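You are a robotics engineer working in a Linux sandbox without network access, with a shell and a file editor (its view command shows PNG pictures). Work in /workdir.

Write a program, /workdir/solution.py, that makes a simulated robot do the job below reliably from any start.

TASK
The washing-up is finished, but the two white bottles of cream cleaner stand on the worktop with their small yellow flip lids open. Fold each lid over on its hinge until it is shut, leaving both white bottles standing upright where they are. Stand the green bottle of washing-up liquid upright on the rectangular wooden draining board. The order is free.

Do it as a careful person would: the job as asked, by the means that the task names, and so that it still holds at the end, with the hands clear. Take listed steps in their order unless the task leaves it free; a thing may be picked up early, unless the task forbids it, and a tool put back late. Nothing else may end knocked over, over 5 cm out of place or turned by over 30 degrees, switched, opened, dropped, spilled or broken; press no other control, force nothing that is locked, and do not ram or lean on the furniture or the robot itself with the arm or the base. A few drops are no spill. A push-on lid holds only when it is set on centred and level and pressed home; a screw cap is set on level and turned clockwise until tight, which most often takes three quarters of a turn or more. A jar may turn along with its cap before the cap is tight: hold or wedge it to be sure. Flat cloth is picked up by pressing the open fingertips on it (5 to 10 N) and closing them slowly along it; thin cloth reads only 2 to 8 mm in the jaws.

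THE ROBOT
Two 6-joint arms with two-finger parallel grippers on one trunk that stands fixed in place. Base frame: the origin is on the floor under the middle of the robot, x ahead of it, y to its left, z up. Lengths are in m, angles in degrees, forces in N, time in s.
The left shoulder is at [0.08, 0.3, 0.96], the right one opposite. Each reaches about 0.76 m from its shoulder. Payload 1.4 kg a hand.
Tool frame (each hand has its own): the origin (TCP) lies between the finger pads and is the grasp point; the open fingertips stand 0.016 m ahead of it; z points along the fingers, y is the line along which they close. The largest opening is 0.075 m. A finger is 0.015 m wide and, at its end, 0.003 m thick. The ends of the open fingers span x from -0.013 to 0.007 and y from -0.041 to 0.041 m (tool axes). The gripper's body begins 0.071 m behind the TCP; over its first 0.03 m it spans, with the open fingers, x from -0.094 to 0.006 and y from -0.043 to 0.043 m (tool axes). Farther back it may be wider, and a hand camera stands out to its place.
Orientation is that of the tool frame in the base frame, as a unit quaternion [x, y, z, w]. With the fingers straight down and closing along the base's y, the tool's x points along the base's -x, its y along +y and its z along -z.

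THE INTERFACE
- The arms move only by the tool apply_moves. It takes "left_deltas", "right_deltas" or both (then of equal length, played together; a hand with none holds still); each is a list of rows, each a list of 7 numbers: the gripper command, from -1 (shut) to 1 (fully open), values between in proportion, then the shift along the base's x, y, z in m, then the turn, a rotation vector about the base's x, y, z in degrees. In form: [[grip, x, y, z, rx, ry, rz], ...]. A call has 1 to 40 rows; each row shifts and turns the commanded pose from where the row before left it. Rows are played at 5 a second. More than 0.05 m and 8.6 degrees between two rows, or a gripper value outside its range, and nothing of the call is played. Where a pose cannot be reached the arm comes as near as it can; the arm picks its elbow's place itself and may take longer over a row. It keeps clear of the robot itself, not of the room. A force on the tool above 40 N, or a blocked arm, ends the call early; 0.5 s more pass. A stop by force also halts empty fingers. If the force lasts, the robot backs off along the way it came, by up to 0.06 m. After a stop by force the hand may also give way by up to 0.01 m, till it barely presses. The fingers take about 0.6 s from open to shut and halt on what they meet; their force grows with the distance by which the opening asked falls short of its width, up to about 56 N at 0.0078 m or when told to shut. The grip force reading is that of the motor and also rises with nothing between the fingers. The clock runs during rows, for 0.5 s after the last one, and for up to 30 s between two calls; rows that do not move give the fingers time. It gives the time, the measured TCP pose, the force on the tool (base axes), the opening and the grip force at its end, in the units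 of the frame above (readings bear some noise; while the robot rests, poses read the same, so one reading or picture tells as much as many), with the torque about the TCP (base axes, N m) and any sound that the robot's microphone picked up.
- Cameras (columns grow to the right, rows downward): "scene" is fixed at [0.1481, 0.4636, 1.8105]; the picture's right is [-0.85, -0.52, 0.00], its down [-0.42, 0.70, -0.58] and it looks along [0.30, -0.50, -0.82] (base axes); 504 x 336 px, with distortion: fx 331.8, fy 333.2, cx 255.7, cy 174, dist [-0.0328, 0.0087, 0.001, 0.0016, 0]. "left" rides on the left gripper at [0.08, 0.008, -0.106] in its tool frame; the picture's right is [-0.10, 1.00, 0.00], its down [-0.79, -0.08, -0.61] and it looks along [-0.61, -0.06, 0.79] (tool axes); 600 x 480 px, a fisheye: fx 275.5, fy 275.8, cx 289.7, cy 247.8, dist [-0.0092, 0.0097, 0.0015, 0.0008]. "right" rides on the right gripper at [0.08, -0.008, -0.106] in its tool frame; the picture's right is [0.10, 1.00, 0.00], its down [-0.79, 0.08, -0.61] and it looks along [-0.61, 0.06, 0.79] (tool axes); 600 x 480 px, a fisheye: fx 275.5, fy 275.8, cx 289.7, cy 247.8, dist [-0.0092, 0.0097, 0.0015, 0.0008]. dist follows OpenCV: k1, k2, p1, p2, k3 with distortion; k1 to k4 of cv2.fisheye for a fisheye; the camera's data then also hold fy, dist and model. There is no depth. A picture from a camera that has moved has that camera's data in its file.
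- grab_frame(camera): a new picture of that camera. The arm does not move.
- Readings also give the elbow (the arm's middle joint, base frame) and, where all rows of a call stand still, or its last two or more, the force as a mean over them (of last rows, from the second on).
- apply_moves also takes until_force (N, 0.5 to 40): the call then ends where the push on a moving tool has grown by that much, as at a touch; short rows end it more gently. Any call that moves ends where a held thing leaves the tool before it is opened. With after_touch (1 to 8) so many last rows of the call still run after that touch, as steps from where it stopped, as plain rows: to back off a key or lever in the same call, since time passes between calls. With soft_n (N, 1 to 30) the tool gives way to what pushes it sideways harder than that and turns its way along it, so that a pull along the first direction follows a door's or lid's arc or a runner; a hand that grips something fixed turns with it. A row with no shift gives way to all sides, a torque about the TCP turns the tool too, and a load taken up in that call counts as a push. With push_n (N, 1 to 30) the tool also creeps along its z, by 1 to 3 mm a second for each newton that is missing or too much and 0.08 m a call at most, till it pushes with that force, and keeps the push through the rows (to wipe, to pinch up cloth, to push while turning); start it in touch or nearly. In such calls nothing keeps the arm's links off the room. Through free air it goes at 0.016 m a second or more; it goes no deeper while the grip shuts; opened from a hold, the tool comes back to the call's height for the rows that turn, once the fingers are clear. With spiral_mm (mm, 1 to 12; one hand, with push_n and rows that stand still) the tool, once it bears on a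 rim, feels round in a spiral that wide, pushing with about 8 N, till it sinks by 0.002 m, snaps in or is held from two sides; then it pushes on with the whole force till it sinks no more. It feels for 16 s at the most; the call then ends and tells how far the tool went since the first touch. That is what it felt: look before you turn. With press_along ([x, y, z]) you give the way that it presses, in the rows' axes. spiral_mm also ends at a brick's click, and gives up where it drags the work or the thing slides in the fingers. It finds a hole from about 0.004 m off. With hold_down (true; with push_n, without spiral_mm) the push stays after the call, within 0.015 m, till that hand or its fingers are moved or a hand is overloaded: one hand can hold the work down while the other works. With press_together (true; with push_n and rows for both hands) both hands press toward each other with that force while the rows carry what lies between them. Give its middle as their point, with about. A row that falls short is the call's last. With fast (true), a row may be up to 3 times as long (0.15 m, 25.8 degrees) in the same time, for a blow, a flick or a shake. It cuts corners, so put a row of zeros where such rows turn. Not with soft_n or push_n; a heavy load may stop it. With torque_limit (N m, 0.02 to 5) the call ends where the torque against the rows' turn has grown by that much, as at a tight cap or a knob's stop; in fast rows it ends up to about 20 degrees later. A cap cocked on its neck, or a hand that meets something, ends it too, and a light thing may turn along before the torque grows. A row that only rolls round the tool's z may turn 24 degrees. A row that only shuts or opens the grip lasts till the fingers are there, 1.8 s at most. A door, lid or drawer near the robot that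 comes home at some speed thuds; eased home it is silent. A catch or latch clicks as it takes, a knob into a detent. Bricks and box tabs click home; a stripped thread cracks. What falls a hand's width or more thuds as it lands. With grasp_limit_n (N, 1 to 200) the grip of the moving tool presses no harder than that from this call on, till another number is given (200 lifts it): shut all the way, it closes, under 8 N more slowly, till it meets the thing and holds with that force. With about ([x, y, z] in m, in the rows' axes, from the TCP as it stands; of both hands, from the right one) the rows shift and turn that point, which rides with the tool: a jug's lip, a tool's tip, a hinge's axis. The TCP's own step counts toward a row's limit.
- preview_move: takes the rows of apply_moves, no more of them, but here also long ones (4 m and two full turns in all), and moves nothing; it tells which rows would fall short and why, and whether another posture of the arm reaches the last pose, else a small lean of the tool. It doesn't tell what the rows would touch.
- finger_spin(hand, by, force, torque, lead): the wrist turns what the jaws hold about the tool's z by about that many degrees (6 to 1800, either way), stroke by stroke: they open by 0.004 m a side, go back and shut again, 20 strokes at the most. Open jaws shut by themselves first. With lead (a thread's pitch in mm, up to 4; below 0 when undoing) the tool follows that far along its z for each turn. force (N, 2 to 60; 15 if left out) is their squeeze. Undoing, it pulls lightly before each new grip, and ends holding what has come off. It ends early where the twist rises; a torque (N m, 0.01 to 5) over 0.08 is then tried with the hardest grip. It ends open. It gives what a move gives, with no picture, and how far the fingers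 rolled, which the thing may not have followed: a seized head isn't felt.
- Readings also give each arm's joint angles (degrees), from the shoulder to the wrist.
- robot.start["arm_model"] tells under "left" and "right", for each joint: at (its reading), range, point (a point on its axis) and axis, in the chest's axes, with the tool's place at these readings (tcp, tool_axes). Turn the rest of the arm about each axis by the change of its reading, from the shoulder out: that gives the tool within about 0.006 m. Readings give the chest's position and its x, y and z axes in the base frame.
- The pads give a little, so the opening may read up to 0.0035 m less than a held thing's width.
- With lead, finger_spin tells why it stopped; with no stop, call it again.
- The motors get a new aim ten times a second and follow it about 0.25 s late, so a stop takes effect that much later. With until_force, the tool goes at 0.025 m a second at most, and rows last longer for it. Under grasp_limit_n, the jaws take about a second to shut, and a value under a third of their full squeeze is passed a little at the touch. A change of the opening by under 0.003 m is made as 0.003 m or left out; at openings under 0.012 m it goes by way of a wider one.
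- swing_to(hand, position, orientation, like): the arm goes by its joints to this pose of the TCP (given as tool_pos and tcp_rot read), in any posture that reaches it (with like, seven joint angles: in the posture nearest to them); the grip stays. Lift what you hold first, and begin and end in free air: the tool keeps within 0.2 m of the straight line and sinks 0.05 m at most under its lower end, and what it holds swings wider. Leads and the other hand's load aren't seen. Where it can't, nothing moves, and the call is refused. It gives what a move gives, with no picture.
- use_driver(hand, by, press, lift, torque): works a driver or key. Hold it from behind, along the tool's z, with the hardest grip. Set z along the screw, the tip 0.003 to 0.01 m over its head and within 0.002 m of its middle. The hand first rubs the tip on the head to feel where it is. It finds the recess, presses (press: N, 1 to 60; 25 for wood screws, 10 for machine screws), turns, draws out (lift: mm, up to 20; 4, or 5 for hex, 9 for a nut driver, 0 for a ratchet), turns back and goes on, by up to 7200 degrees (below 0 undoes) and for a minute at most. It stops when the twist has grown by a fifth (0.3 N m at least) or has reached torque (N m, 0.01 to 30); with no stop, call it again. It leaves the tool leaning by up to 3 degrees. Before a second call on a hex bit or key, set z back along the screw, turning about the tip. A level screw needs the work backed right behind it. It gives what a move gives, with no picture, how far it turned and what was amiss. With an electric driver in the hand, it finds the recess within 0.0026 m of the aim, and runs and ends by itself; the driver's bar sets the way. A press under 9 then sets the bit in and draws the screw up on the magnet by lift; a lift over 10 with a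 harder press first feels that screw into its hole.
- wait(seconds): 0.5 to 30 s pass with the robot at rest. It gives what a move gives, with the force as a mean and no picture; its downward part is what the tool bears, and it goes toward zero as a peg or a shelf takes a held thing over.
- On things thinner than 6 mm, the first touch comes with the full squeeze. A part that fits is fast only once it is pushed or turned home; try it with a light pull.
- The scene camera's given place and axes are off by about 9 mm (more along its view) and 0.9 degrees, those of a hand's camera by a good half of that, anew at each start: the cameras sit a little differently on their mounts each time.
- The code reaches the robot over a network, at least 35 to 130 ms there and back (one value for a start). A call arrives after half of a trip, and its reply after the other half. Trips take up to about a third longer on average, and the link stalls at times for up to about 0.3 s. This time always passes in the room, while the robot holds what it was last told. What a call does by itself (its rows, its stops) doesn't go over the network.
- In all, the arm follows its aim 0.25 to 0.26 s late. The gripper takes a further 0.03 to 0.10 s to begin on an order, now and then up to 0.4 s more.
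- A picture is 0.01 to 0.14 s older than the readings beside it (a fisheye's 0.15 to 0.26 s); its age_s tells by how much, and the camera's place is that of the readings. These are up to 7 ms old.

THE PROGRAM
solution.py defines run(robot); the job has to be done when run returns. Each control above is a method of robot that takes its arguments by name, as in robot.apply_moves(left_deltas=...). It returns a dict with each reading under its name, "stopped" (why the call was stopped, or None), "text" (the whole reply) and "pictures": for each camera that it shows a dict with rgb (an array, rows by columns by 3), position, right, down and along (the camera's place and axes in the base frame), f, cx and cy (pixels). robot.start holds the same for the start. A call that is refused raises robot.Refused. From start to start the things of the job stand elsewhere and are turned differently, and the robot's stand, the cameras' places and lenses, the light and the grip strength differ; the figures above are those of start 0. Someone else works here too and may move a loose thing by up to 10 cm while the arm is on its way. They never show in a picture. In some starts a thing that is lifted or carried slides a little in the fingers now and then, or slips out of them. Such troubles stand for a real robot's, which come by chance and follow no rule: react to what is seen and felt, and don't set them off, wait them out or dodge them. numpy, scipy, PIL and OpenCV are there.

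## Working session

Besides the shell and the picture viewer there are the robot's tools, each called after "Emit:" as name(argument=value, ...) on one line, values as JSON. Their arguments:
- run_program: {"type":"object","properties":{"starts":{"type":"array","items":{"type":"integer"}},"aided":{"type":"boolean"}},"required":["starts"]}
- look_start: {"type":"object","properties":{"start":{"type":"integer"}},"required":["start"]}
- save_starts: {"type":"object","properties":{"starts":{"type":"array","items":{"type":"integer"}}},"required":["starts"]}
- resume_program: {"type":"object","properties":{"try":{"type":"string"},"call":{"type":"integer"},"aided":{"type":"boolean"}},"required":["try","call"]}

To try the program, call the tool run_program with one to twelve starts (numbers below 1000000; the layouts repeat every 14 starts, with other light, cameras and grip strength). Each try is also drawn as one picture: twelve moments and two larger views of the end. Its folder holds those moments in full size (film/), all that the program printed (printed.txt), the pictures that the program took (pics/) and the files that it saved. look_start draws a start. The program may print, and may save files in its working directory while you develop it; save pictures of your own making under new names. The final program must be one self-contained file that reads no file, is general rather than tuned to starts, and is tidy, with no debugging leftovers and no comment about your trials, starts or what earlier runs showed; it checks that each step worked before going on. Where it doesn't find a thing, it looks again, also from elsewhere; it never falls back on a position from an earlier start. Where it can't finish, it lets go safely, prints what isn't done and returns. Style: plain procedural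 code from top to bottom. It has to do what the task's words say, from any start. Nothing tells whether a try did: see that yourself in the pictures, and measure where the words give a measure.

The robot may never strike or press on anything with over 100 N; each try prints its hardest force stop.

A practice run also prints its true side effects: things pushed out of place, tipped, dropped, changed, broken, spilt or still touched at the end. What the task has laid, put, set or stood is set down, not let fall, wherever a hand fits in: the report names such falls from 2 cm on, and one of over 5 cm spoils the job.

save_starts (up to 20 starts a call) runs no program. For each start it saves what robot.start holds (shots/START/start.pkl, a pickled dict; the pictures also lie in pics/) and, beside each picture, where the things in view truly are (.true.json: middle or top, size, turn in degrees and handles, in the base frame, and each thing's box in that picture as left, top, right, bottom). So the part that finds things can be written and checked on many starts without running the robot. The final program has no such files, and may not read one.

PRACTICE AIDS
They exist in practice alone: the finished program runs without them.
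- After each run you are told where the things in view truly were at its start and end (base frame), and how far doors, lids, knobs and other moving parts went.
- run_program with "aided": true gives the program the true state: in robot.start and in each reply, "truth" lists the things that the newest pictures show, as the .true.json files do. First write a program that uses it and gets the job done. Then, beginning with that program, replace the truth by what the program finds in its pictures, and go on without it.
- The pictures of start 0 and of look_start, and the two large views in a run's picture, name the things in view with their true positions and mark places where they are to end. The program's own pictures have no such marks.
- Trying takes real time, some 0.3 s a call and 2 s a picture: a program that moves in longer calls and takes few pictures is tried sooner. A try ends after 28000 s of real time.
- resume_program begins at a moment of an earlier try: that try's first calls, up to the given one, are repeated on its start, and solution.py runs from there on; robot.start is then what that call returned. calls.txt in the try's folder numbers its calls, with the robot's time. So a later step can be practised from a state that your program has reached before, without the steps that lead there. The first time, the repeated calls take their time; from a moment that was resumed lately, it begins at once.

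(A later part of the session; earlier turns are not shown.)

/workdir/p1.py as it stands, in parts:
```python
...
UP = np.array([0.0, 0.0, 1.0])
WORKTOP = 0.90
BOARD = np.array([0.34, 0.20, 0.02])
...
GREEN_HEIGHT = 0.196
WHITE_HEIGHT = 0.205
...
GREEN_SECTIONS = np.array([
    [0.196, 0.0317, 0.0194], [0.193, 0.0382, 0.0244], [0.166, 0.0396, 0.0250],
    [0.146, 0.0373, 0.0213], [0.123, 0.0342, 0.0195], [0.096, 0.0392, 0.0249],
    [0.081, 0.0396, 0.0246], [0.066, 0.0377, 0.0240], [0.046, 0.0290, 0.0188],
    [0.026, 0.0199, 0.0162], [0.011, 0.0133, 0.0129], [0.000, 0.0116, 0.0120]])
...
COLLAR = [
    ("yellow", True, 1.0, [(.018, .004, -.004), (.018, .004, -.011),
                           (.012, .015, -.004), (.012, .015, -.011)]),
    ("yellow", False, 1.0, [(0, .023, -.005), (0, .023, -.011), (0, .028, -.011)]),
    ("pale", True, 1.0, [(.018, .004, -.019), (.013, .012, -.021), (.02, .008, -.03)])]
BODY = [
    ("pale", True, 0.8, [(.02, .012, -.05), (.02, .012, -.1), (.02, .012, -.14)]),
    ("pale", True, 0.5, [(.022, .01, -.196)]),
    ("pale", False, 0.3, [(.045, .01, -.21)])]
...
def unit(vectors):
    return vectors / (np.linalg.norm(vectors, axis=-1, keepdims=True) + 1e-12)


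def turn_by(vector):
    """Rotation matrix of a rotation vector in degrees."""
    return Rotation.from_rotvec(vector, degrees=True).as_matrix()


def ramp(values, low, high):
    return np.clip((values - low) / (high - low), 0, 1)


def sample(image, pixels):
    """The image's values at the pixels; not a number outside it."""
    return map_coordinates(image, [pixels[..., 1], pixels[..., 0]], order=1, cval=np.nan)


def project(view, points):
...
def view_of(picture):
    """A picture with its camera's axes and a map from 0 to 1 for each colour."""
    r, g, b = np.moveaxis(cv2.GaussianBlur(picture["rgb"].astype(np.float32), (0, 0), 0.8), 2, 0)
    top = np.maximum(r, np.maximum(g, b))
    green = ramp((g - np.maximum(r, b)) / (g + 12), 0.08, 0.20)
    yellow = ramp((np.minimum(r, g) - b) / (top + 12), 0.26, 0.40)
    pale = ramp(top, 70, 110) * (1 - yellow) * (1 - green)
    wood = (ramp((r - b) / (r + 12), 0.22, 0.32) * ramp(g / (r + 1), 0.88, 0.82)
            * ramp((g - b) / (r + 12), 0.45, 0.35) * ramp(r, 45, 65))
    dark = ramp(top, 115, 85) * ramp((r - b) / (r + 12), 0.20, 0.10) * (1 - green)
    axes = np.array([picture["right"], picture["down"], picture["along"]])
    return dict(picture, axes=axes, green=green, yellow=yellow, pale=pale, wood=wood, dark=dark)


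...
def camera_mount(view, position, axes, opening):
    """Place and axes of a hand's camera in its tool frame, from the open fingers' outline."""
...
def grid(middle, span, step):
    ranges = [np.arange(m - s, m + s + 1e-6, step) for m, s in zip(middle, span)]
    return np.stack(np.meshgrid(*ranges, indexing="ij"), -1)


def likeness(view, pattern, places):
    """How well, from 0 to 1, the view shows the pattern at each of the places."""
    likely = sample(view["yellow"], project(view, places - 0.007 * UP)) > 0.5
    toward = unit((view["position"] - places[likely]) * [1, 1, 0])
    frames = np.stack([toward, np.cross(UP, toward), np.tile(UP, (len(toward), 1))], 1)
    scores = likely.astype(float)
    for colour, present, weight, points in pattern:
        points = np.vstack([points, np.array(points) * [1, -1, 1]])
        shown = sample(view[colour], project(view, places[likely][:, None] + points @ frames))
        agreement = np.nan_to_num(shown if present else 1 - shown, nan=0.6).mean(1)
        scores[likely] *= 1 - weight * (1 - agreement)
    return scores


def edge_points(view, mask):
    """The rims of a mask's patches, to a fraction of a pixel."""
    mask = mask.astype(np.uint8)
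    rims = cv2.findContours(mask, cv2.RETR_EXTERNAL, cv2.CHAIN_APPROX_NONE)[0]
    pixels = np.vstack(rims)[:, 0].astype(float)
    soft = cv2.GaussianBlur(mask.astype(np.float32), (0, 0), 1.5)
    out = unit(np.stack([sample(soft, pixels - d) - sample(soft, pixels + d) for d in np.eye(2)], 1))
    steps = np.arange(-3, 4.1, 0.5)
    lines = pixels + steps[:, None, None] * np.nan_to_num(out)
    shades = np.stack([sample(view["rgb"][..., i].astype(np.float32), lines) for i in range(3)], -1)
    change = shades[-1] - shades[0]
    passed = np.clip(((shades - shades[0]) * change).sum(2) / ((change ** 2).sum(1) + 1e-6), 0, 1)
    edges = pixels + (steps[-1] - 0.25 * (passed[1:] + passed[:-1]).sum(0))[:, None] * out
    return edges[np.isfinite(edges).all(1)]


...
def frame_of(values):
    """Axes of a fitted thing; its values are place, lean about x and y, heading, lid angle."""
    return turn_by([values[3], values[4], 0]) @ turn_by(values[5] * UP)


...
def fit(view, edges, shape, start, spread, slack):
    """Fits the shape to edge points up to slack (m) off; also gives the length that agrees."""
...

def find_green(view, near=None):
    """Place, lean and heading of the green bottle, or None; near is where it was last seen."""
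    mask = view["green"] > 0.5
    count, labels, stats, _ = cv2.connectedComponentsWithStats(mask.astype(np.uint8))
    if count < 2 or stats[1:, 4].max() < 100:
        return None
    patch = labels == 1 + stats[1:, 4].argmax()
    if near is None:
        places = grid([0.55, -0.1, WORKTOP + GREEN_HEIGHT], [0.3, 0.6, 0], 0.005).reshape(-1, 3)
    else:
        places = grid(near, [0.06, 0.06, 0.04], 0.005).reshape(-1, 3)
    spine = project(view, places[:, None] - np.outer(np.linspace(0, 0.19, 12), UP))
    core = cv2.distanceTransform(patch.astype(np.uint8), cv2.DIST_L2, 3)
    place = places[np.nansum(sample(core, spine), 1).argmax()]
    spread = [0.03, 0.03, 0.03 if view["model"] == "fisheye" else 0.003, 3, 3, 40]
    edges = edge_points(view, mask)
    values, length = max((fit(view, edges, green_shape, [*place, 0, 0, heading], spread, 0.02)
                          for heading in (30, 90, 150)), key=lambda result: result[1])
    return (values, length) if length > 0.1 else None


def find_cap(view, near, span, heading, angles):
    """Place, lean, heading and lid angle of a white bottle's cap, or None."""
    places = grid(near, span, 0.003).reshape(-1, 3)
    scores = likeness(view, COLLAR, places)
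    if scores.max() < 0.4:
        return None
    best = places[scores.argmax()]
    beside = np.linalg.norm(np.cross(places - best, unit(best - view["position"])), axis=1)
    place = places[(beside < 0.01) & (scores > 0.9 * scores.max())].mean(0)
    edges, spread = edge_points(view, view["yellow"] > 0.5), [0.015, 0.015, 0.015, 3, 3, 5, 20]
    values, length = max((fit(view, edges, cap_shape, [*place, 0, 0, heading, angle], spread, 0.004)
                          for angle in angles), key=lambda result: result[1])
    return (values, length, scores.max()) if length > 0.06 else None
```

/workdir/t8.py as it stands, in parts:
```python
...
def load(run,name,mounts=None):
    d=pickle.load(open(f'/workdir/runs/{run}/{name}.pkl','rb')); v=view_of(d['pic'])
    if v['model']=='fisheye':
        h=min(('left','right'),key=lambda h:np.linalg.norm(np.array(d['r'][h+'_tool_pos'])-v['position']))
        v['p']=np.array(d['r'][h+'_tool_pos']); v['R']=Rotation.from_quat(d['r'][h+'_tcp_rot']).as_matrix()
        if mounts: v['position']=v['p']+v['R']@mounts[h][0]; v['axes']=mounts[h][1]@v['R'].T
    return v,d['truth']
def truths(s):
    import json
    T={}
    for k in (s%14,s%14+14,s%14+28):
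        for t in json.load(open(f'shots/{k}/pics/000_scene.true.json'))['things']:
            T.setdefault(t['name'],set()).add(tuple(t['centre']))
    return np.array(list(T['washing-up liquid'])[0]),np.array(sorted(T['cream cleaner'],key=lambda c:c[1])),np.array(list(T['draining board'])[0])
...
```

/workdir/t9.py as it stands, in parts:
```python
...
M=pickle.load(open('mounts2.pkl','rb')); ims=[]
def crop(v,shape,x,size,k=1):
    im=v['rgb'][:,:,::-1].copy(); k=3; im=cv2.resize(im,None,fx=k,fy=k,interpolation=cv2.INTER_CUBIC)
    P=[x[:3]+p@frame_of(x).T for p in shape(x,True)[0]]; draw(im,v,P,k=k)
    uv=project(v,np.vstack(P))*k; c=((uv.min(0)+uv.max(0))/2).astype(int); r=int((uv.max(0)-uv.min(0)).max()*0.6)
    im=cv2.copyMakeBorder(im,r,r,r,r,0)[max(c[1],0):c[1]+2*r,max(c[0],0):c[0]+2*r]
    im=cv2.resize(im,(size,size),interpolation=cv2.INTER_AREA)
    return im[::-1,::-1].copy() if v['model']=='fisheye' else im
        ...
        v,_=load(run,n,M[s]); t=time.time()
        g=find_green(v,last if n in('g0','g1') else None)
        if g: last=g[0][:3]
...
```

View /workdir/tmp/m.png

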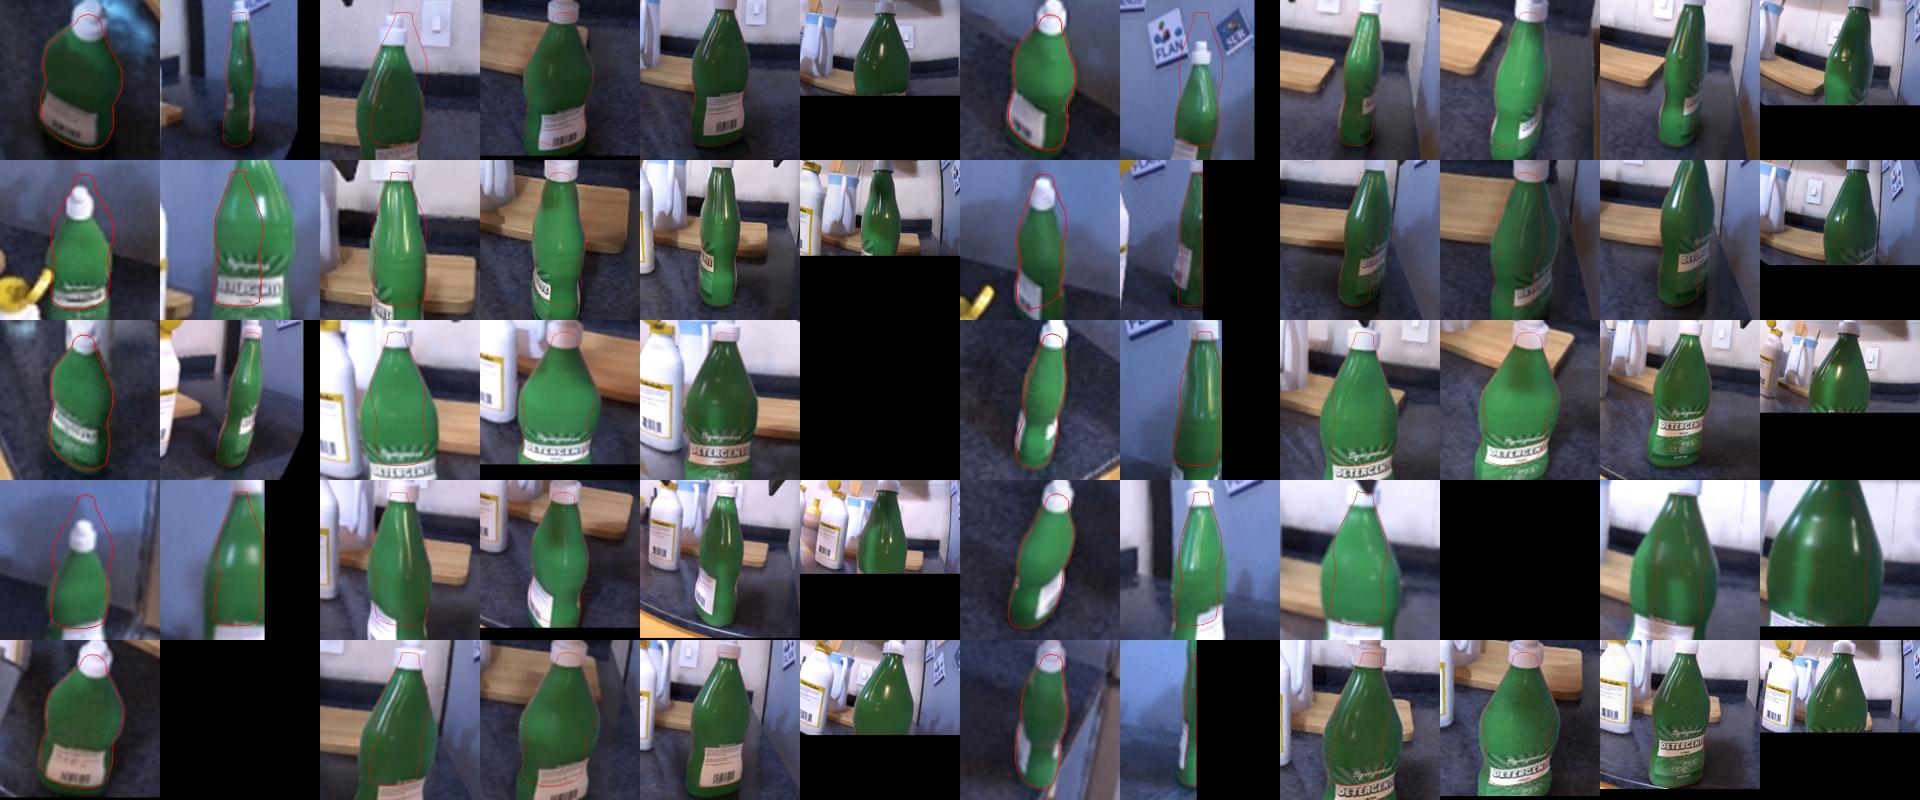

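```bash
cd /workdir && python3 - <<'E'
s=open('p1.py').read()
s=s.replace("green = ramp((g - np.maximum(r, b)) / (g + 12), 0.08, 0.20)","green = ramp((g - np.maximum(r, 0.3 * r + 0.7 * b)) / (g + 12), 0.05, 0.15)")
a=s.index('def likeness('); b=s.index('def edge_points(')
s=s[:a]+'''def probe(view, colour, places, points):
    """The colour's map at points given from each place as (toward the camera, sideways, up)."""
    toward = unit((view["position"] - places) * [1, 1, 0])
    frames = np.stack([toward, np.cross(UP, toward), np.tile(UP, (len(places), 1))], 1)
    points = np.vstack([points, np.array(points) * [1, -1, 1]])
    return sample(view[colour], project(view, places[:, None] + points @ frames))


def likeness(view, pattern, places):
    """How well, from 0 to 1, the view shows the pattern at each of the places."""
    likely = sample(view["yellow"], project(view, places - 0.007 * UP)) > 0.5
    scores = likely.astype(float)
    for colour, present, weight, points in pattern:
        shown = probe(view, colour, places[likely], points)
        agreement = np.nan_to_num(shown if present else 1 - shown, nan=0.6).mean(1)
        scores[likely] *= 1 - weight * (1 - agreement)
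    return scores


'''+s[b:]
a=s.index('def find_green('); b=s.index('def find_cap(')
s=s[:a]+'''def find_green(view, near, span):
    """Place, lean and heading of the green bottle within near +- span, or None."""
    places = grid(near, span, 0.006).reshape(-1, 3)
    places = places[sample(view["green"], project(view, places - 0.04 * UP)) > 0.5]
    if not len(places):
        return None
    depths = np.linspace(0.004, GREEN_HEIGHT - 0.002, 20)
    widths = np.interp(depths, GREEN_SECTIONS[::-1, 0], GREEN_SECTIONS[::-1, 1:].mean(1))
    points = [(0.5 * w, share * w, -d) for d, w in zip(depths, widths) for share in (0.25, 0.75)]
    label = np.tile(np.repeat(depths > 0.1, 2), 2)
    evidence = 2 * probe(view, "green", places, points) - 1 + label * probe(view, "pale", places, points)
    overlap = np.nansum(evidence, 1) / ((places - view["position"]) ** 2).sum(1)
    edges, spread = edge_points(view, view["green"] > 0.5), [0.02, 0.02, span[2] / 3 + 0.002, 3, 3, 40]
    values, length = max((fit(view, edges, green_shape, [*places[overlap.argmax()], 0, 0, heading], spread, 0.008)
                          for heading in (30, 90, 150)), key=lambda result: result[1])
    return (values, length) if length > 0.1 else None


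'''+s[b:]
open('p1.py','w').write(s)
s=open('t9.py').read()
s=s.replace("g=find_green(v,last if n in('g0','g1') else None)","g=find_green(v,last,[.12,.12,.03]) if n in('g0','g1') else find_green(v,[0.55,-0.1,1.096],[.3,.6,0 if n=='scene' else .06])")
open('t9.py','w').write(s)
E
python3 t9.py | sed 's/  */ /g; s/\[ /[/g'
```

```text
1 | scene [3 5 0] [0 -1] 0.24 | homeL [1 4 -59] [2 5] 0.35 | homeR [-1 9 -15] [-2 3] 0.33 | b0 [-3 0 -9] [0 -4] 0.25 | g0 [5 4 -10] [-3 2] 0.31 | g1 None 0.3
3 | scene [18 11 0] [-3 -2] 0.30 | homeL [-31 29 -55] [1 -1] 0.41 | homeR [28 1 3] [0 6] 0.35 | b0 [1 1 6] [2 -3] 0.27 | g0 [34 6 -2] [0 8] 0.32 | g1 [9 2 3] [5 -1] 0.15 0.3
4 | scene [-22 -2 0] [0 0] 0.31 | homeL [11 -1 42] [4 0] 0.44 | homeR [0 5 8] [-1 -3] 0.38 | b0 [-2 -2 11] [-1 -3] 0.28 | g0 [-4 2 12] [-2 -3] 0.31 | g1 [-1 1 7] [-4 -1] 0.21 0.3
6 | scene [-15 11 0] [-1 1] 0.30 | homeL [5 4 10] [2 -2] 0.20 | homeR [-8 11 10] [0 -4] 0.31 | b0 [6 4 6] [-1 -2] 0.25 | g0 [5 5 7] [-1 -1] 0.30 | g1 [3 2 8] [0 -6] 0.18 0.3
7 | scene [12 8 0] [-1 0] 0.31 | homeL [-22 -5 -32] [4 -1] 0.41 | homeR [-4 6 -22] [-3 4] 0.36 | b0 [-10 -7 -8] [-1 -2] 0.20 | g0 [-6 -2 -12] [-1 -1] 0.26 | g1 None 0.3
8 | scene [0 -34 0] [1 0] 0.34 | homeL [-5 4 11] [-1 -2] 0.24 | homeR [3 -6 1] [1 1] 0.35 | b0 [-10 -7 1] [2 -3] 0.23 | g0 [6 -4 -2] [1 3] 0.36 | g1 None 0.3
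10 | scene [12 1 0] [0 -1] 0.31 | homeL [11 -17 12] [8 2] 0.32 | homeR [-10 -8 4] [1 -4] 0.26 | b0 [4 -3 1] [1 -4] 0.23 | g0 [4 -4 0] [1 -1] 0.28 | g1 None 0.3
11 | scene [3 -1 0] [1 -1] 0.28 | homeL [-14 14 -16] [-4 -1] 0.39 | homeR [11 -7 8] [-1 2] 0.39 | b0 [-8 -7 9] [2 -3] 0.20 | g0 [13 4 2] [0 2] 0.34 | g1 None 0.3
12 | scene [-5 -9 1] [0 -1] 0.22 | homeL [95 -168 -61] [1 -1] 0.12 | homeR [-17 -6 -9] [0 -3] 0.28 | b0 [-6 -4 -9] [1 -2] 0.22 | g0 [13 -6 -9] [1 7] 0.33 | g1 None 0.3
13 | scene [-11 2 0] [0 -1] 0.23 | homeL [138 -224 -39] [0 4] 0.12 | homeR [12 -4 -6] [-1 7] 0.31 | b0 [-8 -5 -5] [0 -3] 0.23 | g0 [1 -3 -11] [-1 1] 0.28 | g1 None 0.3
```

View /workdir/tmp/m.png

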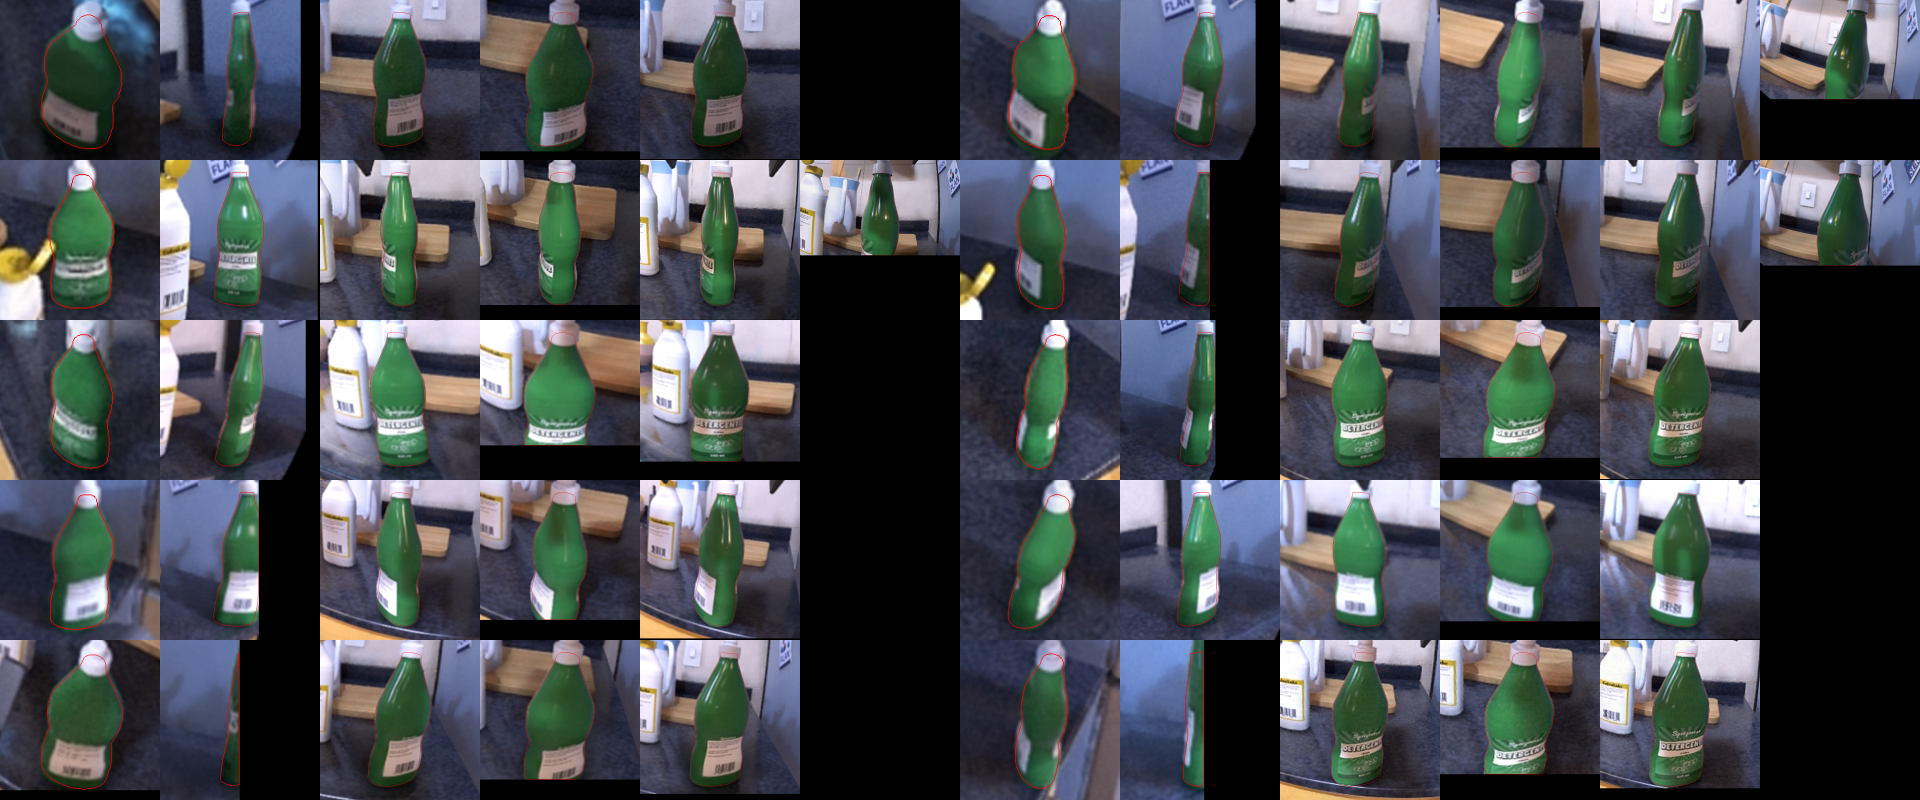

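```bash
cd /workdir && sed -i 's/span\[2\] \/ 3 + 0.002, 3, 3, 40\]/span[2] \/ 3 + 0.002, 0.5, 0.5, 40]/' p1.py && sed -i "s/g=find_green(v,last,\[.12,.12,.03\]) if/g=find_green(v,last,[.12,.12,.03] if n=='g0' else [.006,.018,.018]) if/" t9.py && python3 t9.py | sed 's/  */ /g; s/\[ /[/g' && cat > t10.py <<'E'
from t9 import *
ims=[]
for s in (1,3,4,6,7,8,10,11,12,13):
    run=f'004_start{s}'; G,W,B=truths(s); W[:,2]=1.105; out=str(s)
    for n in('w1a','w1b','w0a','w0b'):
        v,_=load(run,n,M[s]); t=time.time(); C=W[int(n[1])]
        g=find_cap(v,C+[0.01,-0.01,0],[.05,.05,.045],0,(120,))
        out+=' | %s %s'%(n,None if g is None else '%s %s %.2f %.2f'%(np.round((g[0][:3]-C)*1000).astype(int),np.round(g[0][3:]).astype(int),g[1],g[2]))
        ims.append(crop(v,cap_shape,g[0],190) if g else np.zeros((190,190,3),np.uint8))
    print(out,'%.1f'%(time.time()-t))
C=np.array([0.55,0.17,1.105])
for run,names in (('009_start1',['a','b','c','fold','p11','up','end']),('010_start1',['p11']),('011_start1',['up','end'])):
    v,_=load(run,'home'); m={'left':camera_mount(v,v['p'],v['R'],0.075)[0]}
    for n in names:
        v,T=load(run,n,m); g=find_cap(v,C,[.05,.05,.045],0,(5,60,120)); lid=[t for t in T if t['name']=='cream cleaner flip lid']
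        print(run,n,None if g is None else '%s %s %.2f %.2f'%(np.round((g[0][:3]-C)*1000,1),np.round(g[0][3:],1),g[1],g[2]),lid and lid[0]['now'],'tip',None if g is None else np.round((v['p']+v['R']@[.007,0,.016]-g[0][:3])@frame_of(g[0])*1000,1))
        ims.append(crop(v,cap_shape,g[0],190) if g else np.zeros((190,190,3),np.uint8))
cv2.imwrite('tmp/m.png',np.vstack([np.hstack(ims[i:i+10]) for i in range(0,50,10)]))
E
python3 t10.py | sed 's/  */ /g; s/\[ /[/g'
```

```text
1 | scene [5 4 0] [0 0] 0.25 | homeL [-5 7 -61] [0 1] 0.31 | homeR [-9 8 -14] [-2 0] 0.32 | b0 [11 2 -16] [-1 -1] 0.26 | g0 [-1 3 -10] [-2 0] 0.30 | g1 [13 -3 -11] [0 0] 0.21 0.2
3 | scene [20 10 0] [0 0] 0.26 | homeL [-30 30 -56] [0 0] 0.41 | homeR [12 0 6] [0 0] 0.33 | b0 [7 2 3] [1 0] 0.27 | g0 [18 4 -2] [1 1] 0.26 | g1 [16 7 3] [1 0] 0.17 0.2
4 | scene [-22 -1 0] [0 0] 0.31 | homeL [10 2 41] [1 -1] 0.43 | homeR [10 6 6] [-1 0] 0.35 | b0 [11 0 4] [-1 -1] 0.27 | g0 [8 3 6] [-2 0] 0.30 | g1 [-1 0 8] [-2 -1] 0.19 0.2
6 | scene [-16 10 0] [0 0] 0.30 | homeL [5 6 10] [0 0] 0.17 | homeR [9 10 6] [0 0] 0.28 | b0 [14 4 2] [0 -1] 0.25 | g0 [6 4 8] [-1 0] 0.30 | g1 [9 3 9] [-1 0] 0.18 0.2
7 | scene [12 6 1] [0 0] 0.31 | homeL [-24 2 -31] [1 -1] 0.35 | homeR [-15 0 -21] [-1 0] 0.34 | b0 [-9 -7 -9] [0 -1] 0.19 | g0 [-1 0 -13] [-1 -1] 0.26 | g1 [4 -2 -8] [-1 0] 0.18 0.2
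8 | scene [0 -32 1] [0 0] 0.34 | homeL [-1 -1 10] [0 -1] 0.24 | homeR [2 -7 2] [1 1] 0.34 | b0 [-3 -5 -1] [1 0] 0.23 | g0 [1 -5 -2] [1 1] 0.36 | g1 [5 -2 -3] [3 0] 0.21 0.2
10 | scene [13 1 0] [0 0] 0.31 | homeL [3 -3 12] [1 -1] 0.30 | homeR [5 -4 3] [0 0] 0.26 | b0 [14 -1 -5] [0 -1] 0.23 | g0 [6 -3 1] [1 0] 0.29 | g1 [7 0 2] [1 0] 0.20 0.2
11 | scene [3 -1 1] [0 0] 0.28 | homeL [-9 7 -17] [-1 1] 0.40 | homeR [6 -9 9] [0 0] 0.38 | b0 [7 0 0] [0 -1] 0.23 | g0 [6 2 3] [0 0] 0.32 | g1 [6 3 5] [0 0] 0.18 0.2
12 | scene [-3 -8 0] [0 0] 0.23 | homeL [97 -171 -64] [0 0] 0.12 | homeR [-8 -8 -10] [0 0] 0.29 | b0 [-3 -4 -11] [1 -1] 0.23 | g0 [-3 -5 -9] [1 1] 0.27 | g1 [3 0 -7] [0 0] 0.19 0.2
13 | scene [-10 2 0] [0 0] 0.22 | homeL None | homeR [-8 -4 -4] [-1 0] 0.27 | b0 [-4 -4 -7] [0 -1] 0.24 | g0 [-1 -4 -10] [-1 1] 0.27 | g1 [7 -1 -9] [0 -1] 0.19 0.2
1 | w1a [6 7 -37] [2 2 0 112] 0.13 1.00 | w1b [8 6 -30] [3 6 -1 119] 0.14 1.00 | w0a [13 14 -33] [3 5 2 119] 0.15 1.00 | w0b [13 13 -28] [4 5 0 119] 0.15 1.00 0.1
3 | w1a [3 4 -15] [5 1 0 117] 0.14 1.00 | w1b [4 5 -11] [5 2 0 120] 0.14 1.00 | w0a [7 6 -11] [5 2 -1 121] 0.14 1.00 | w0b [7 8 -9] [5 0 0 118] 0.15 1.00 0.1
4 | w1a [-3 -3 25] [0 -1 -1 122] 0.12 1.00 | w1b [-3 -1 22] [-1 -1 0 123] 0.15 1.00 | w0a [-4 -7 26] [-2 0 -2 121] 0.12 1.00 | w0b [-5 -3 24] [-3 -1 0 122] 0.16 1.00 0.1
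6 | w1a [-1 -5 19] [-1 0 1 118] 0.15 1.00 | w1b [1 -2 16] [2 3 -1 127] 0.15 1.00 | w0a [-6 -6 21] [-3 0 -1 124] 0.16 1.00 | w0b [-2 -5 17] [0 3 0 125] 0.15 1.00 0.1
7 | w1a [1 -5 5] [4 -1 -2 117] 0.14 1.00 | w1b [2 2 5] [6 -1 -3 119] 0.14 1.00 | w0a [3 -7 7] [3 0 -2 122] 0.14 1.00 | w0b [5 0 7] [5 -3 -3 117] 0.15 1.00 0.1
8 | w1a [-4 -1 18] [2 -1 -1 119] 0.15 1.00 | w1b [-3 0 16] [1 -1 0 123] 0.13 1.00 | w0a [-5 -8 17] [-1 -1 -1 121] 0.15 1.00 | w0b [-3 -6 16] [2 1 -2 123] 0.16 1.00 0.1
10 | w1a [0 -4 17] [0 0 0 121] 0.14 1.00 | w1b [1 -2 14] [0 2 0 126] 0.12 1.00 | w0a [-3 -7 18] [-2 1 -1 122] 0.15 1.00 | w0b [-2 -4 15] [1 3 -2 125] 0.15 1.00 0.1
11 | w1a [1 -2 -13] [0 2 0 116] 0.14 1.00 | w1b [3 -2 -10] [1 3 -1 120] 0.14 1.00 | w0a [1 0 -13] [2 3 -1 117] 0.14 1.00 | w0b [4 2 -10] [2 3 -1 119] 0.15 1.00 0.1
12 | w1a [-6 -3 12] [-1 0 2 116] 0.15 1.00 | w1b [-1 -2 11] [2 2 -2 124] 0.13 1.00 | w0a [-7 -4 15] [-2 1 0 120] 0.16 1.00 | w0b [-3 -2 14] [0 2 0 123] 0.14 1.00 0.1
13 | w1a [1 -4 5] [-2 2 0 121] 0.14 0.99 | w1b [0 -3 6] [-1 5 -2 128] 0.16 0.99 | w0a [-1 -5 5] [-3 3 -1 119] 0.15 1.00 | w0b [1 -3 7] [-3 3 -1 121] 0.14 1.00 0.1
009_start1 a [5.7 -7.4 -12.9] [-0.9 5.4 1. 119.2] 0.17 1.00 120.0 tip [-68.3 89.1 44.6]
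009_start1 b [6.9 -2.6 -21.5] [-1.1 4.7 -0.8 118.1] 0.18 1.00 120.0 tip [-73.5 37.4 26.7]
009_start1 c [10.4 -3.4 -21.1] [0.1 4.7 -1.6 118.8] 0.19 1.00 120.0 tip [-68.9 2.4 18.6]
009_start1 fold [11.6 0.2 -15.8] [0.2 5.9 -4.3 12.6] 0.10 1.00 15.0 tip [-0.3 -1.8 17.6]
009_start1 p11 [16.5 -4.5 -16.2] [-1.5 7.1 2.4 4. ] 0.08 0.97 4.6 tip [-4.8 2.1 10.2]
009_start1 up [8.4 0.3 -14. ] [-0.2 4.6 -2.5 6.5] 0.10 1.00 5.2 tip [1. -3.7 49. ]
009_start1 end [6.3 -2.3 -12.3] [-0.3 3.6 0.3 4.8] 0.13 1.00 5.2 tip [-26. 71.9 57.2]
010_start1 p11 [17.8 -9.7 -12.8] [-2.2 7.1 1.5 5.6] 0.09 0.91 4.1 tip [6.8 6.8 9.5]
011_start1 up [11.4 -3.6 -14.8] [-1.1 5.1 1.4 -1.6] 0.10 1.00 -0.0 tip [-5.9 0.3 24.4]
011_start1 end [6.2 2.6 -13.3] [-4.6 2.9 0.5 0.7] 0.10 1.00 -0.0 tip [-34. 62.8 44.7]
```

View /workdir/tmp/m.png

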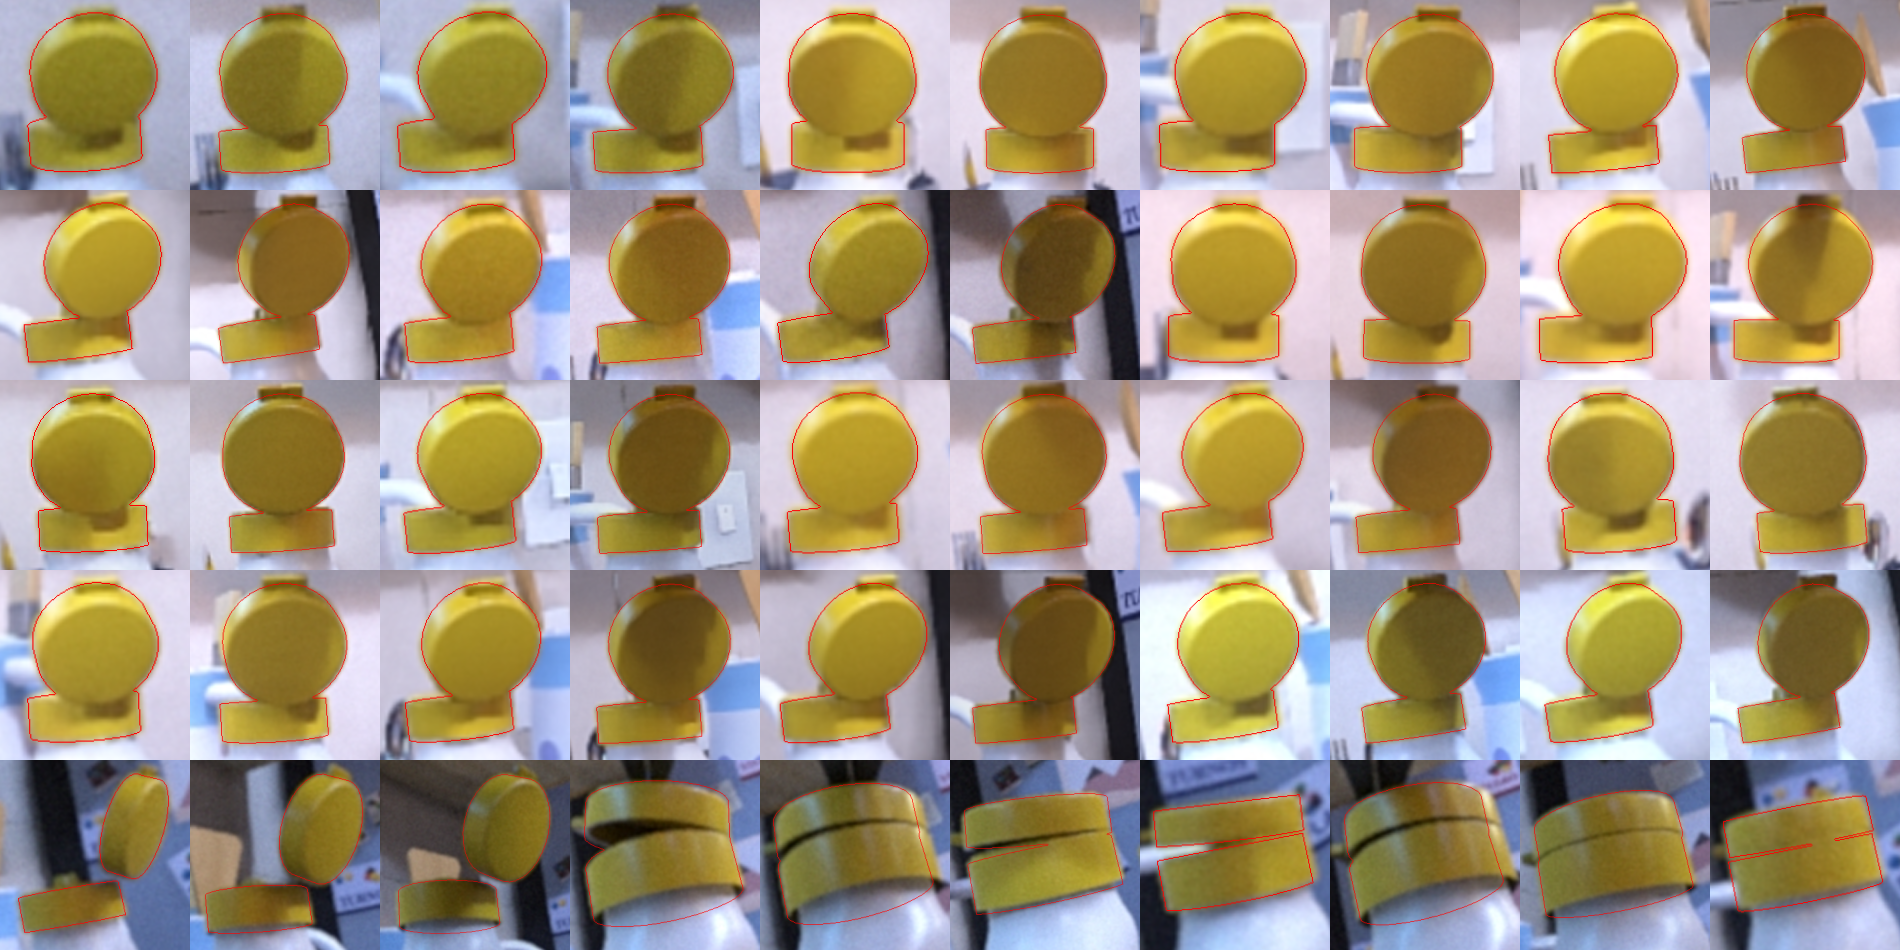

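```bash
cd /workdir && cat >> p1.py <<'E'


def aimed(view, seen, true):
    """The view with its camera turned so that the point seen at one place lies at the other."""
    turn = np.cross(unit(seen - view["position"]), unit(true - view["position"]))
    return dict(view, axes=view["axes"] @ turn_by(np.degrees(turn)).T)


def find_whites(views):
    """Places of the (up to two) white bottles on which the views agree best, from the left."""
    places = grid([0.55, 0, WORKTOP + WHITE_HEIGHT], [0.22, 0.6, 0.016], 0.004)
    total = 0
    for view in views:
        scores = likeness(view, COLLAR + BODY, places.reshape(-1, 3)).reshape(places.shape[:3])
        total += cv2.GaussianBlur(cv2.dilate(scores.max(2), np.ones((7, 7))), (0, 0), 2) / len(views)
    places, found = places.mean(2), []
    while len(found) < 2 and total.max() > 0.2:
        found.append(places[np.unravel_index(total.argmax(), total.shape)]); print(round(total.max(),2),end=' ')
        total[np.linalg.norm(places - found[-1], axis=2) < 0.08] = 0
    print('next',round(total.max(),2),end=' ')
    return sorted(found, key=lambda place: -place[1])


def find_board(views):
    """Middle of the board and the way along it to the half that is free, or None."""
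    cells = grid([0.7, 0, WORKTOP + BOARD[2] / 2], [0.3, 0.65, 0], 0.005)[:, :, 0]
    wood, dark = (np.array([np.nan_to_num(sample(view[colour], project(view, cells))) for view in views])
                  for colour in ("wood", "dark"))
    offsets = grid([0, 0, 0], [0.2, 0.2, 0], 0.005)[:, :, 0]
    ways = [turn_by(heading * UP)[0] for heading in range(0, 180, 3)]
    scores = []
    for way in ways:
        cover = (np.abs(offsets @ way) < BOARD[0] / 2) & (np.abs(offsets @ np.cross(UP, way)) < BOARD[1] / 2)
        scores.append(cv2.filter2D((wood - dark).mean(0), -1, cover / cover.sum(), borderType=cv2.BORDER_CONSTANT))
    scores = np.array(scores)
    best = np.unravel_index(scores.argmax(), scores.shape)
    good = cells[scores[best[0]] > 0.97 * scores.max()]
    if scores.max() < 0.15:
        return None
    middle, way = good.mean(0), ways[best[0]]
    bare = [wood.max(0)[np.linalg.norm(cells - middle - side * 0.085 * way, axis=2) < 0.07].mean() for side in (1, -1)]
    print('board',round(scores.max(),2),np.round(np.ptp(good,axis=0)[:2],3),np.round(bare,2),end=' ')
    global DBG; DBG=(wood-dark)
    return middle, way if bare[0] > bare[1] else -way
E
cat > t11.py <<'E'
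from t9 import *
import p1
ims=[]
for s in (1,3,4,6,7,8,10,11,12,13):
    run=f'004_start{s}'; G,W,B=truths(s); W[:,2]=1.105; G[2]=1.096
    V={};F={}
    for n in('scene','homeL','homeR','b0'):
        V[n],_=load(run,n,M[s]); F[n]=find_green(V[n],[0.55,-0.1,1.096],[.3,.6,0 if n=='scene' else .06])
    A={n:aimed(V[n],F[n][0][:3]-0.1*UP,G-0.1*UP) for n in V if F[n] and F[n][1]>0.15}
    for names in (('scene','homeL','homeR','b0'),('homeR','b0')):
        vs=[A[n] for n in names if n in A]; print(s,len(vs),end=' '); t=time.time()
        w=find_whites(vs); b=find_board(vs)
        print('| W',[np.round((p-W[np.argmin(np.linalg.norm(W-p,axis=1))])[:2]*1000).astype(int).tolist() for p in w],'B',np.round((b[0]-B)[:2]*1000),np.round(b[1][:2],2),'%.1fs'%(time.time()-t))
        if len(names)==4:
            D=list(p1.DBG)+[p1.DBG[0]*0]*(4-len(vs)); D.append(p1.DBG.mean(0)); row=[]
            for e in D:
                im=cv2.cvtColor(((e[::-1,::-1]+1)*127).astype(np.uint8),cv2.COLOR_GRAY2BGR); px=lambda x,y:(int((0.65-y)/0.005),int((1.0-x)/0.005))
                cv2.rectangle(im,px(B[0]+.1,B[1]+.17),px(B[0]-.1,B[1]-.17),(0,0,255),1); row.append(cv2.resize(im,None,fx=1.3,fy=1.0))
            ims.append(np.hstack(row))
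cv2.imwrite('tmp/m.png',np.vstack(ims))
E
python3 t11.py | sed 's/  */ /g; s/\[ /[/g'
```

```text
1 4 0.67 0.61 next 0.27 board 0.19 [0.015 0.015] [0.73 0.16] | W [[-12, 2], [0, 6]] B [-7. 8.] [0. -1.] 0.4s
1 2 0.69 0.54 next 0.49 board 0.21 [0.01 0.075] [0.59 0.02] | W [[-20, -6], [4, 10]] B [-30. 40.] [0.1 -0.99] 0.3s
3 4 0.71 0.62 next 0.33 board 0.55 [0.015 0.01 ] [1. 0.53] | W [[16, 0], [12, 0]] B [9. -4.] [0. -1.] 0.4s
3 2 0.78 0.67 next 0.62 board 0.74 [0.03 0.015] [0.98 0.5 ] | W [[40, 36], [20, 12]] B [14. -1.] [0. -1.] 0.3s
4 4 0.68 0.48 next 0.26 board 0.36 [0.015 0.01 ] [0.82 0.43] | W [[-4, 7], [0, 3]] B [1. 1.] [0. -1.] 0.4s
4 2 0.75 0.73 next 0.52 board 0.38 [0.025 0.005] [0.5 0.28] | W [[4, 19], [8, 11]] B [-2. 2.] [0.05 -1. ] 0.3s
6 4 0.71 0.67 next 0.27 board 0.37 [0.015 0.025] [0.82 0.47] | W [[2, 3], [6, 3]] B [2. -5.] [-0.05 -1. ] 0.4s
6 2 0.79 0.7 next 0.53 board 0.47 [0.025 0.07 ] [0.75 0.37] | W [[10, 19], [18, 15]] B [-12. -8.] [0.16 -0.99] 0.3s
7 4 0.58 0.48 next 0.27 board 0.38 [0.02 0.025] [0.99 0.88] | W [[4, 14], [-4, 2]] B [9. 4.] [0. -1.] 0.4s
7 2 0.68 0.65 next 0.51 board 0.44 [0.025 0.01 ] [1. 0.01] | W [[8, 34], [-8, 2]] B [13. 10.] [0. -1.] 0.3s
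8 4 0.66 0.62 next 0.35 board 0.26 [0.02 0.01] [0.7 0.47] | W [[21, 2], [13, -2]] B [7. -6.] [0. -1.] 0.4s
8 2 0.77 0.71 next 0.63 board 0.36 [0.015 0.01 ] [0.33 0.45] | W [[53, 50], [25, 10]] B [-1. -6.] [-0. 1.] 0.3s
10 4 0.7 0.52 next 0.3 board 0.25 [0.01 0.01] [0.67 0.44] | W [[8, 3], [4, -1]] B [0. -4.] [-0.05 -1. ] 0.4s
10 2 0.77 0.76 next 0.5 board 0.31 [0.015 0.01 ] [0.55 0.24] | W [[32, 27], [20, 11]] B [-14. 0.] [0. -1.] 0.3s
11 4 0.66 0.53 next 0.31 board 0.2 [0.01 0.005] [0.76 0.06] | W [[16, 1], [8, 1]] B [-4. -4.] [0. -1.] 0.4s
11 2 0.73 0.54 next 0.52 Traceback (most recent call last):
  File "/workdir/t11.py", line 13, in <module>
    print('| W',[np.round((p-W[np.argmin(np.linalg.norm(W-p,axis=1))])[:2]*1000).astype(int).tolist() for p in w],'B',np.round((b[0]-B)[:2]*1000),np.round(b[1][:2],2),'%.1fs'%(time.time()-t))
                                                                                                                                ~^^^
TypeError: 'NoneType' object is not subscriptable
```

View /workdir/tmp/m.png

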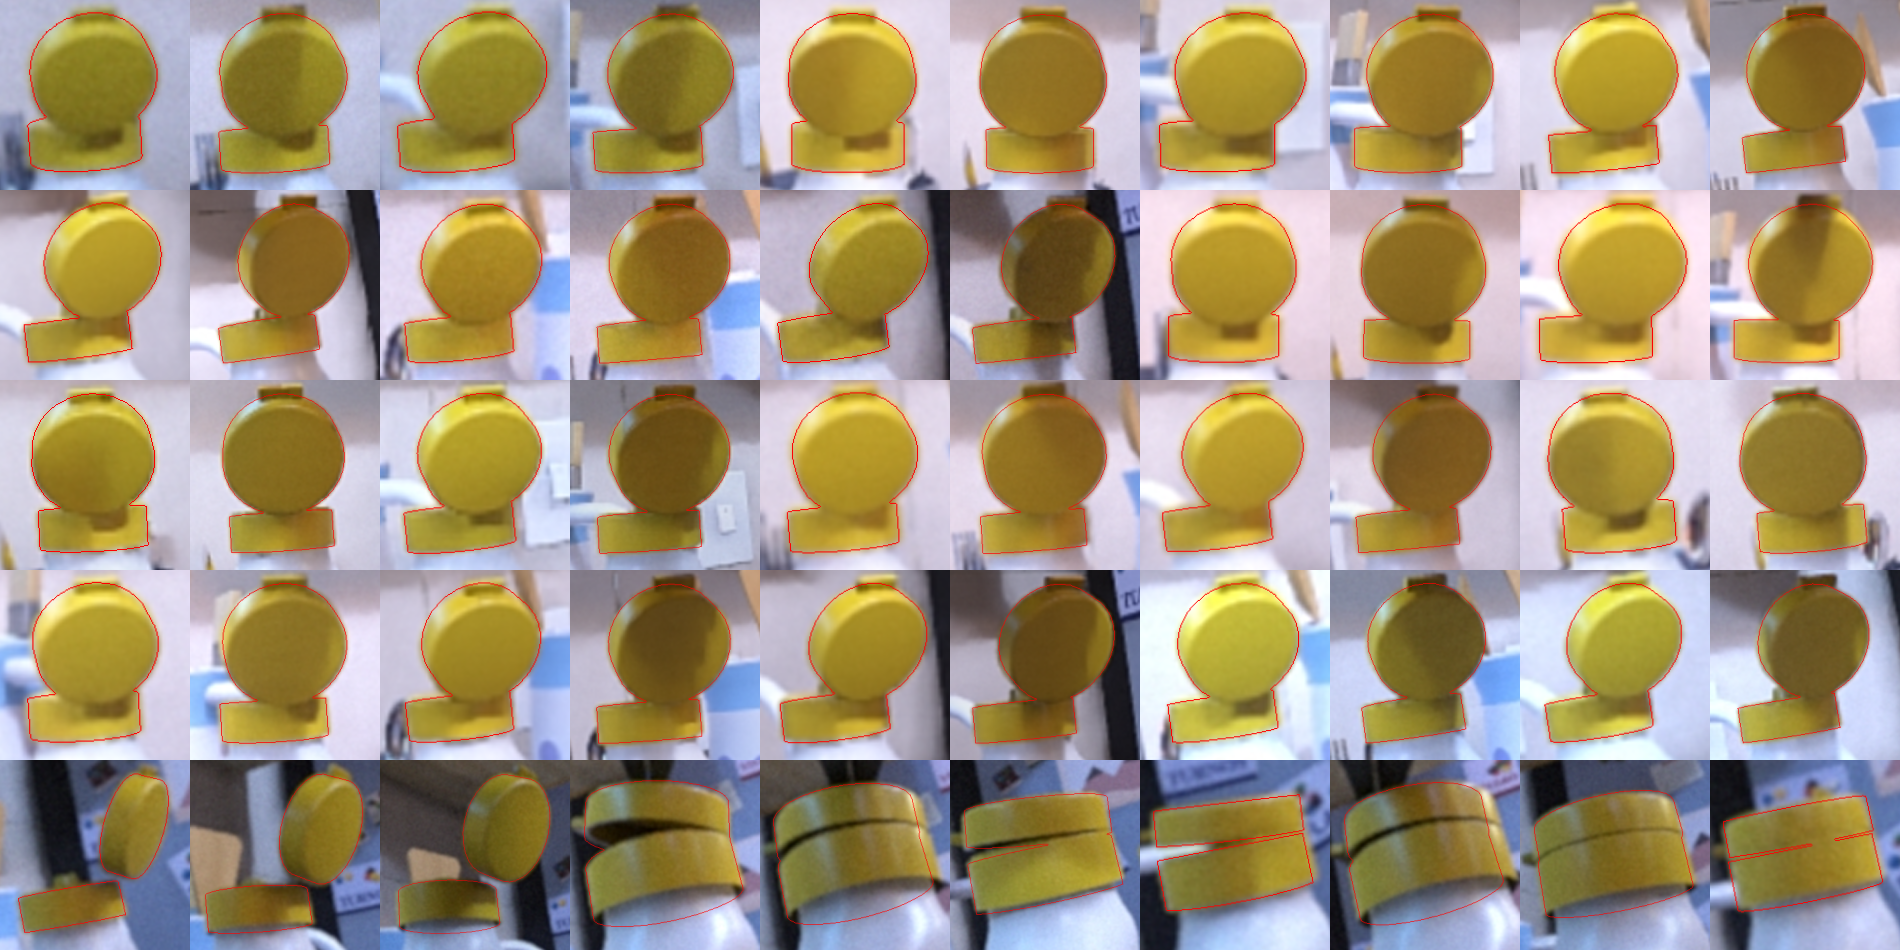

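```bash
cd /workdir && sed -i "s/for names in (('scene','homeL','homeR','b0'),('homeR','b0')):/for names in (('scene','homeL','homeR','b0'),):/; s/for s in (1,3,4,6,7,8,10,11,12,13):/for s in (1,4,7,8,10,11,12,13):/" t11.py && python3 t11.py | sed 's/  */ /g; s/\[ /[/g' | tail -3
```

```text
11 4 0.66 0.53 next 0.31 board 0.2 [0.01 0.005] [0.76 0.06] | W [[16, 1], [8, 1]] B [-4. -4.] [0. -1.] 0.4s
12 3 0.68 0.49 next 0.33 board 0.43 [0.015 0.01 ] [0.95 0.27] | W [[24, 13], [4, 1]] B [2. -3.] [-0.05 -1. ] 0.3s
13 3 0.69 0.44 next 0.3 board 0.23 [0.01 0.005] [0.42 0.21] | W [[4, -3], [0, 1]] B [1. 0.] [0. -1.] 0.3s
```

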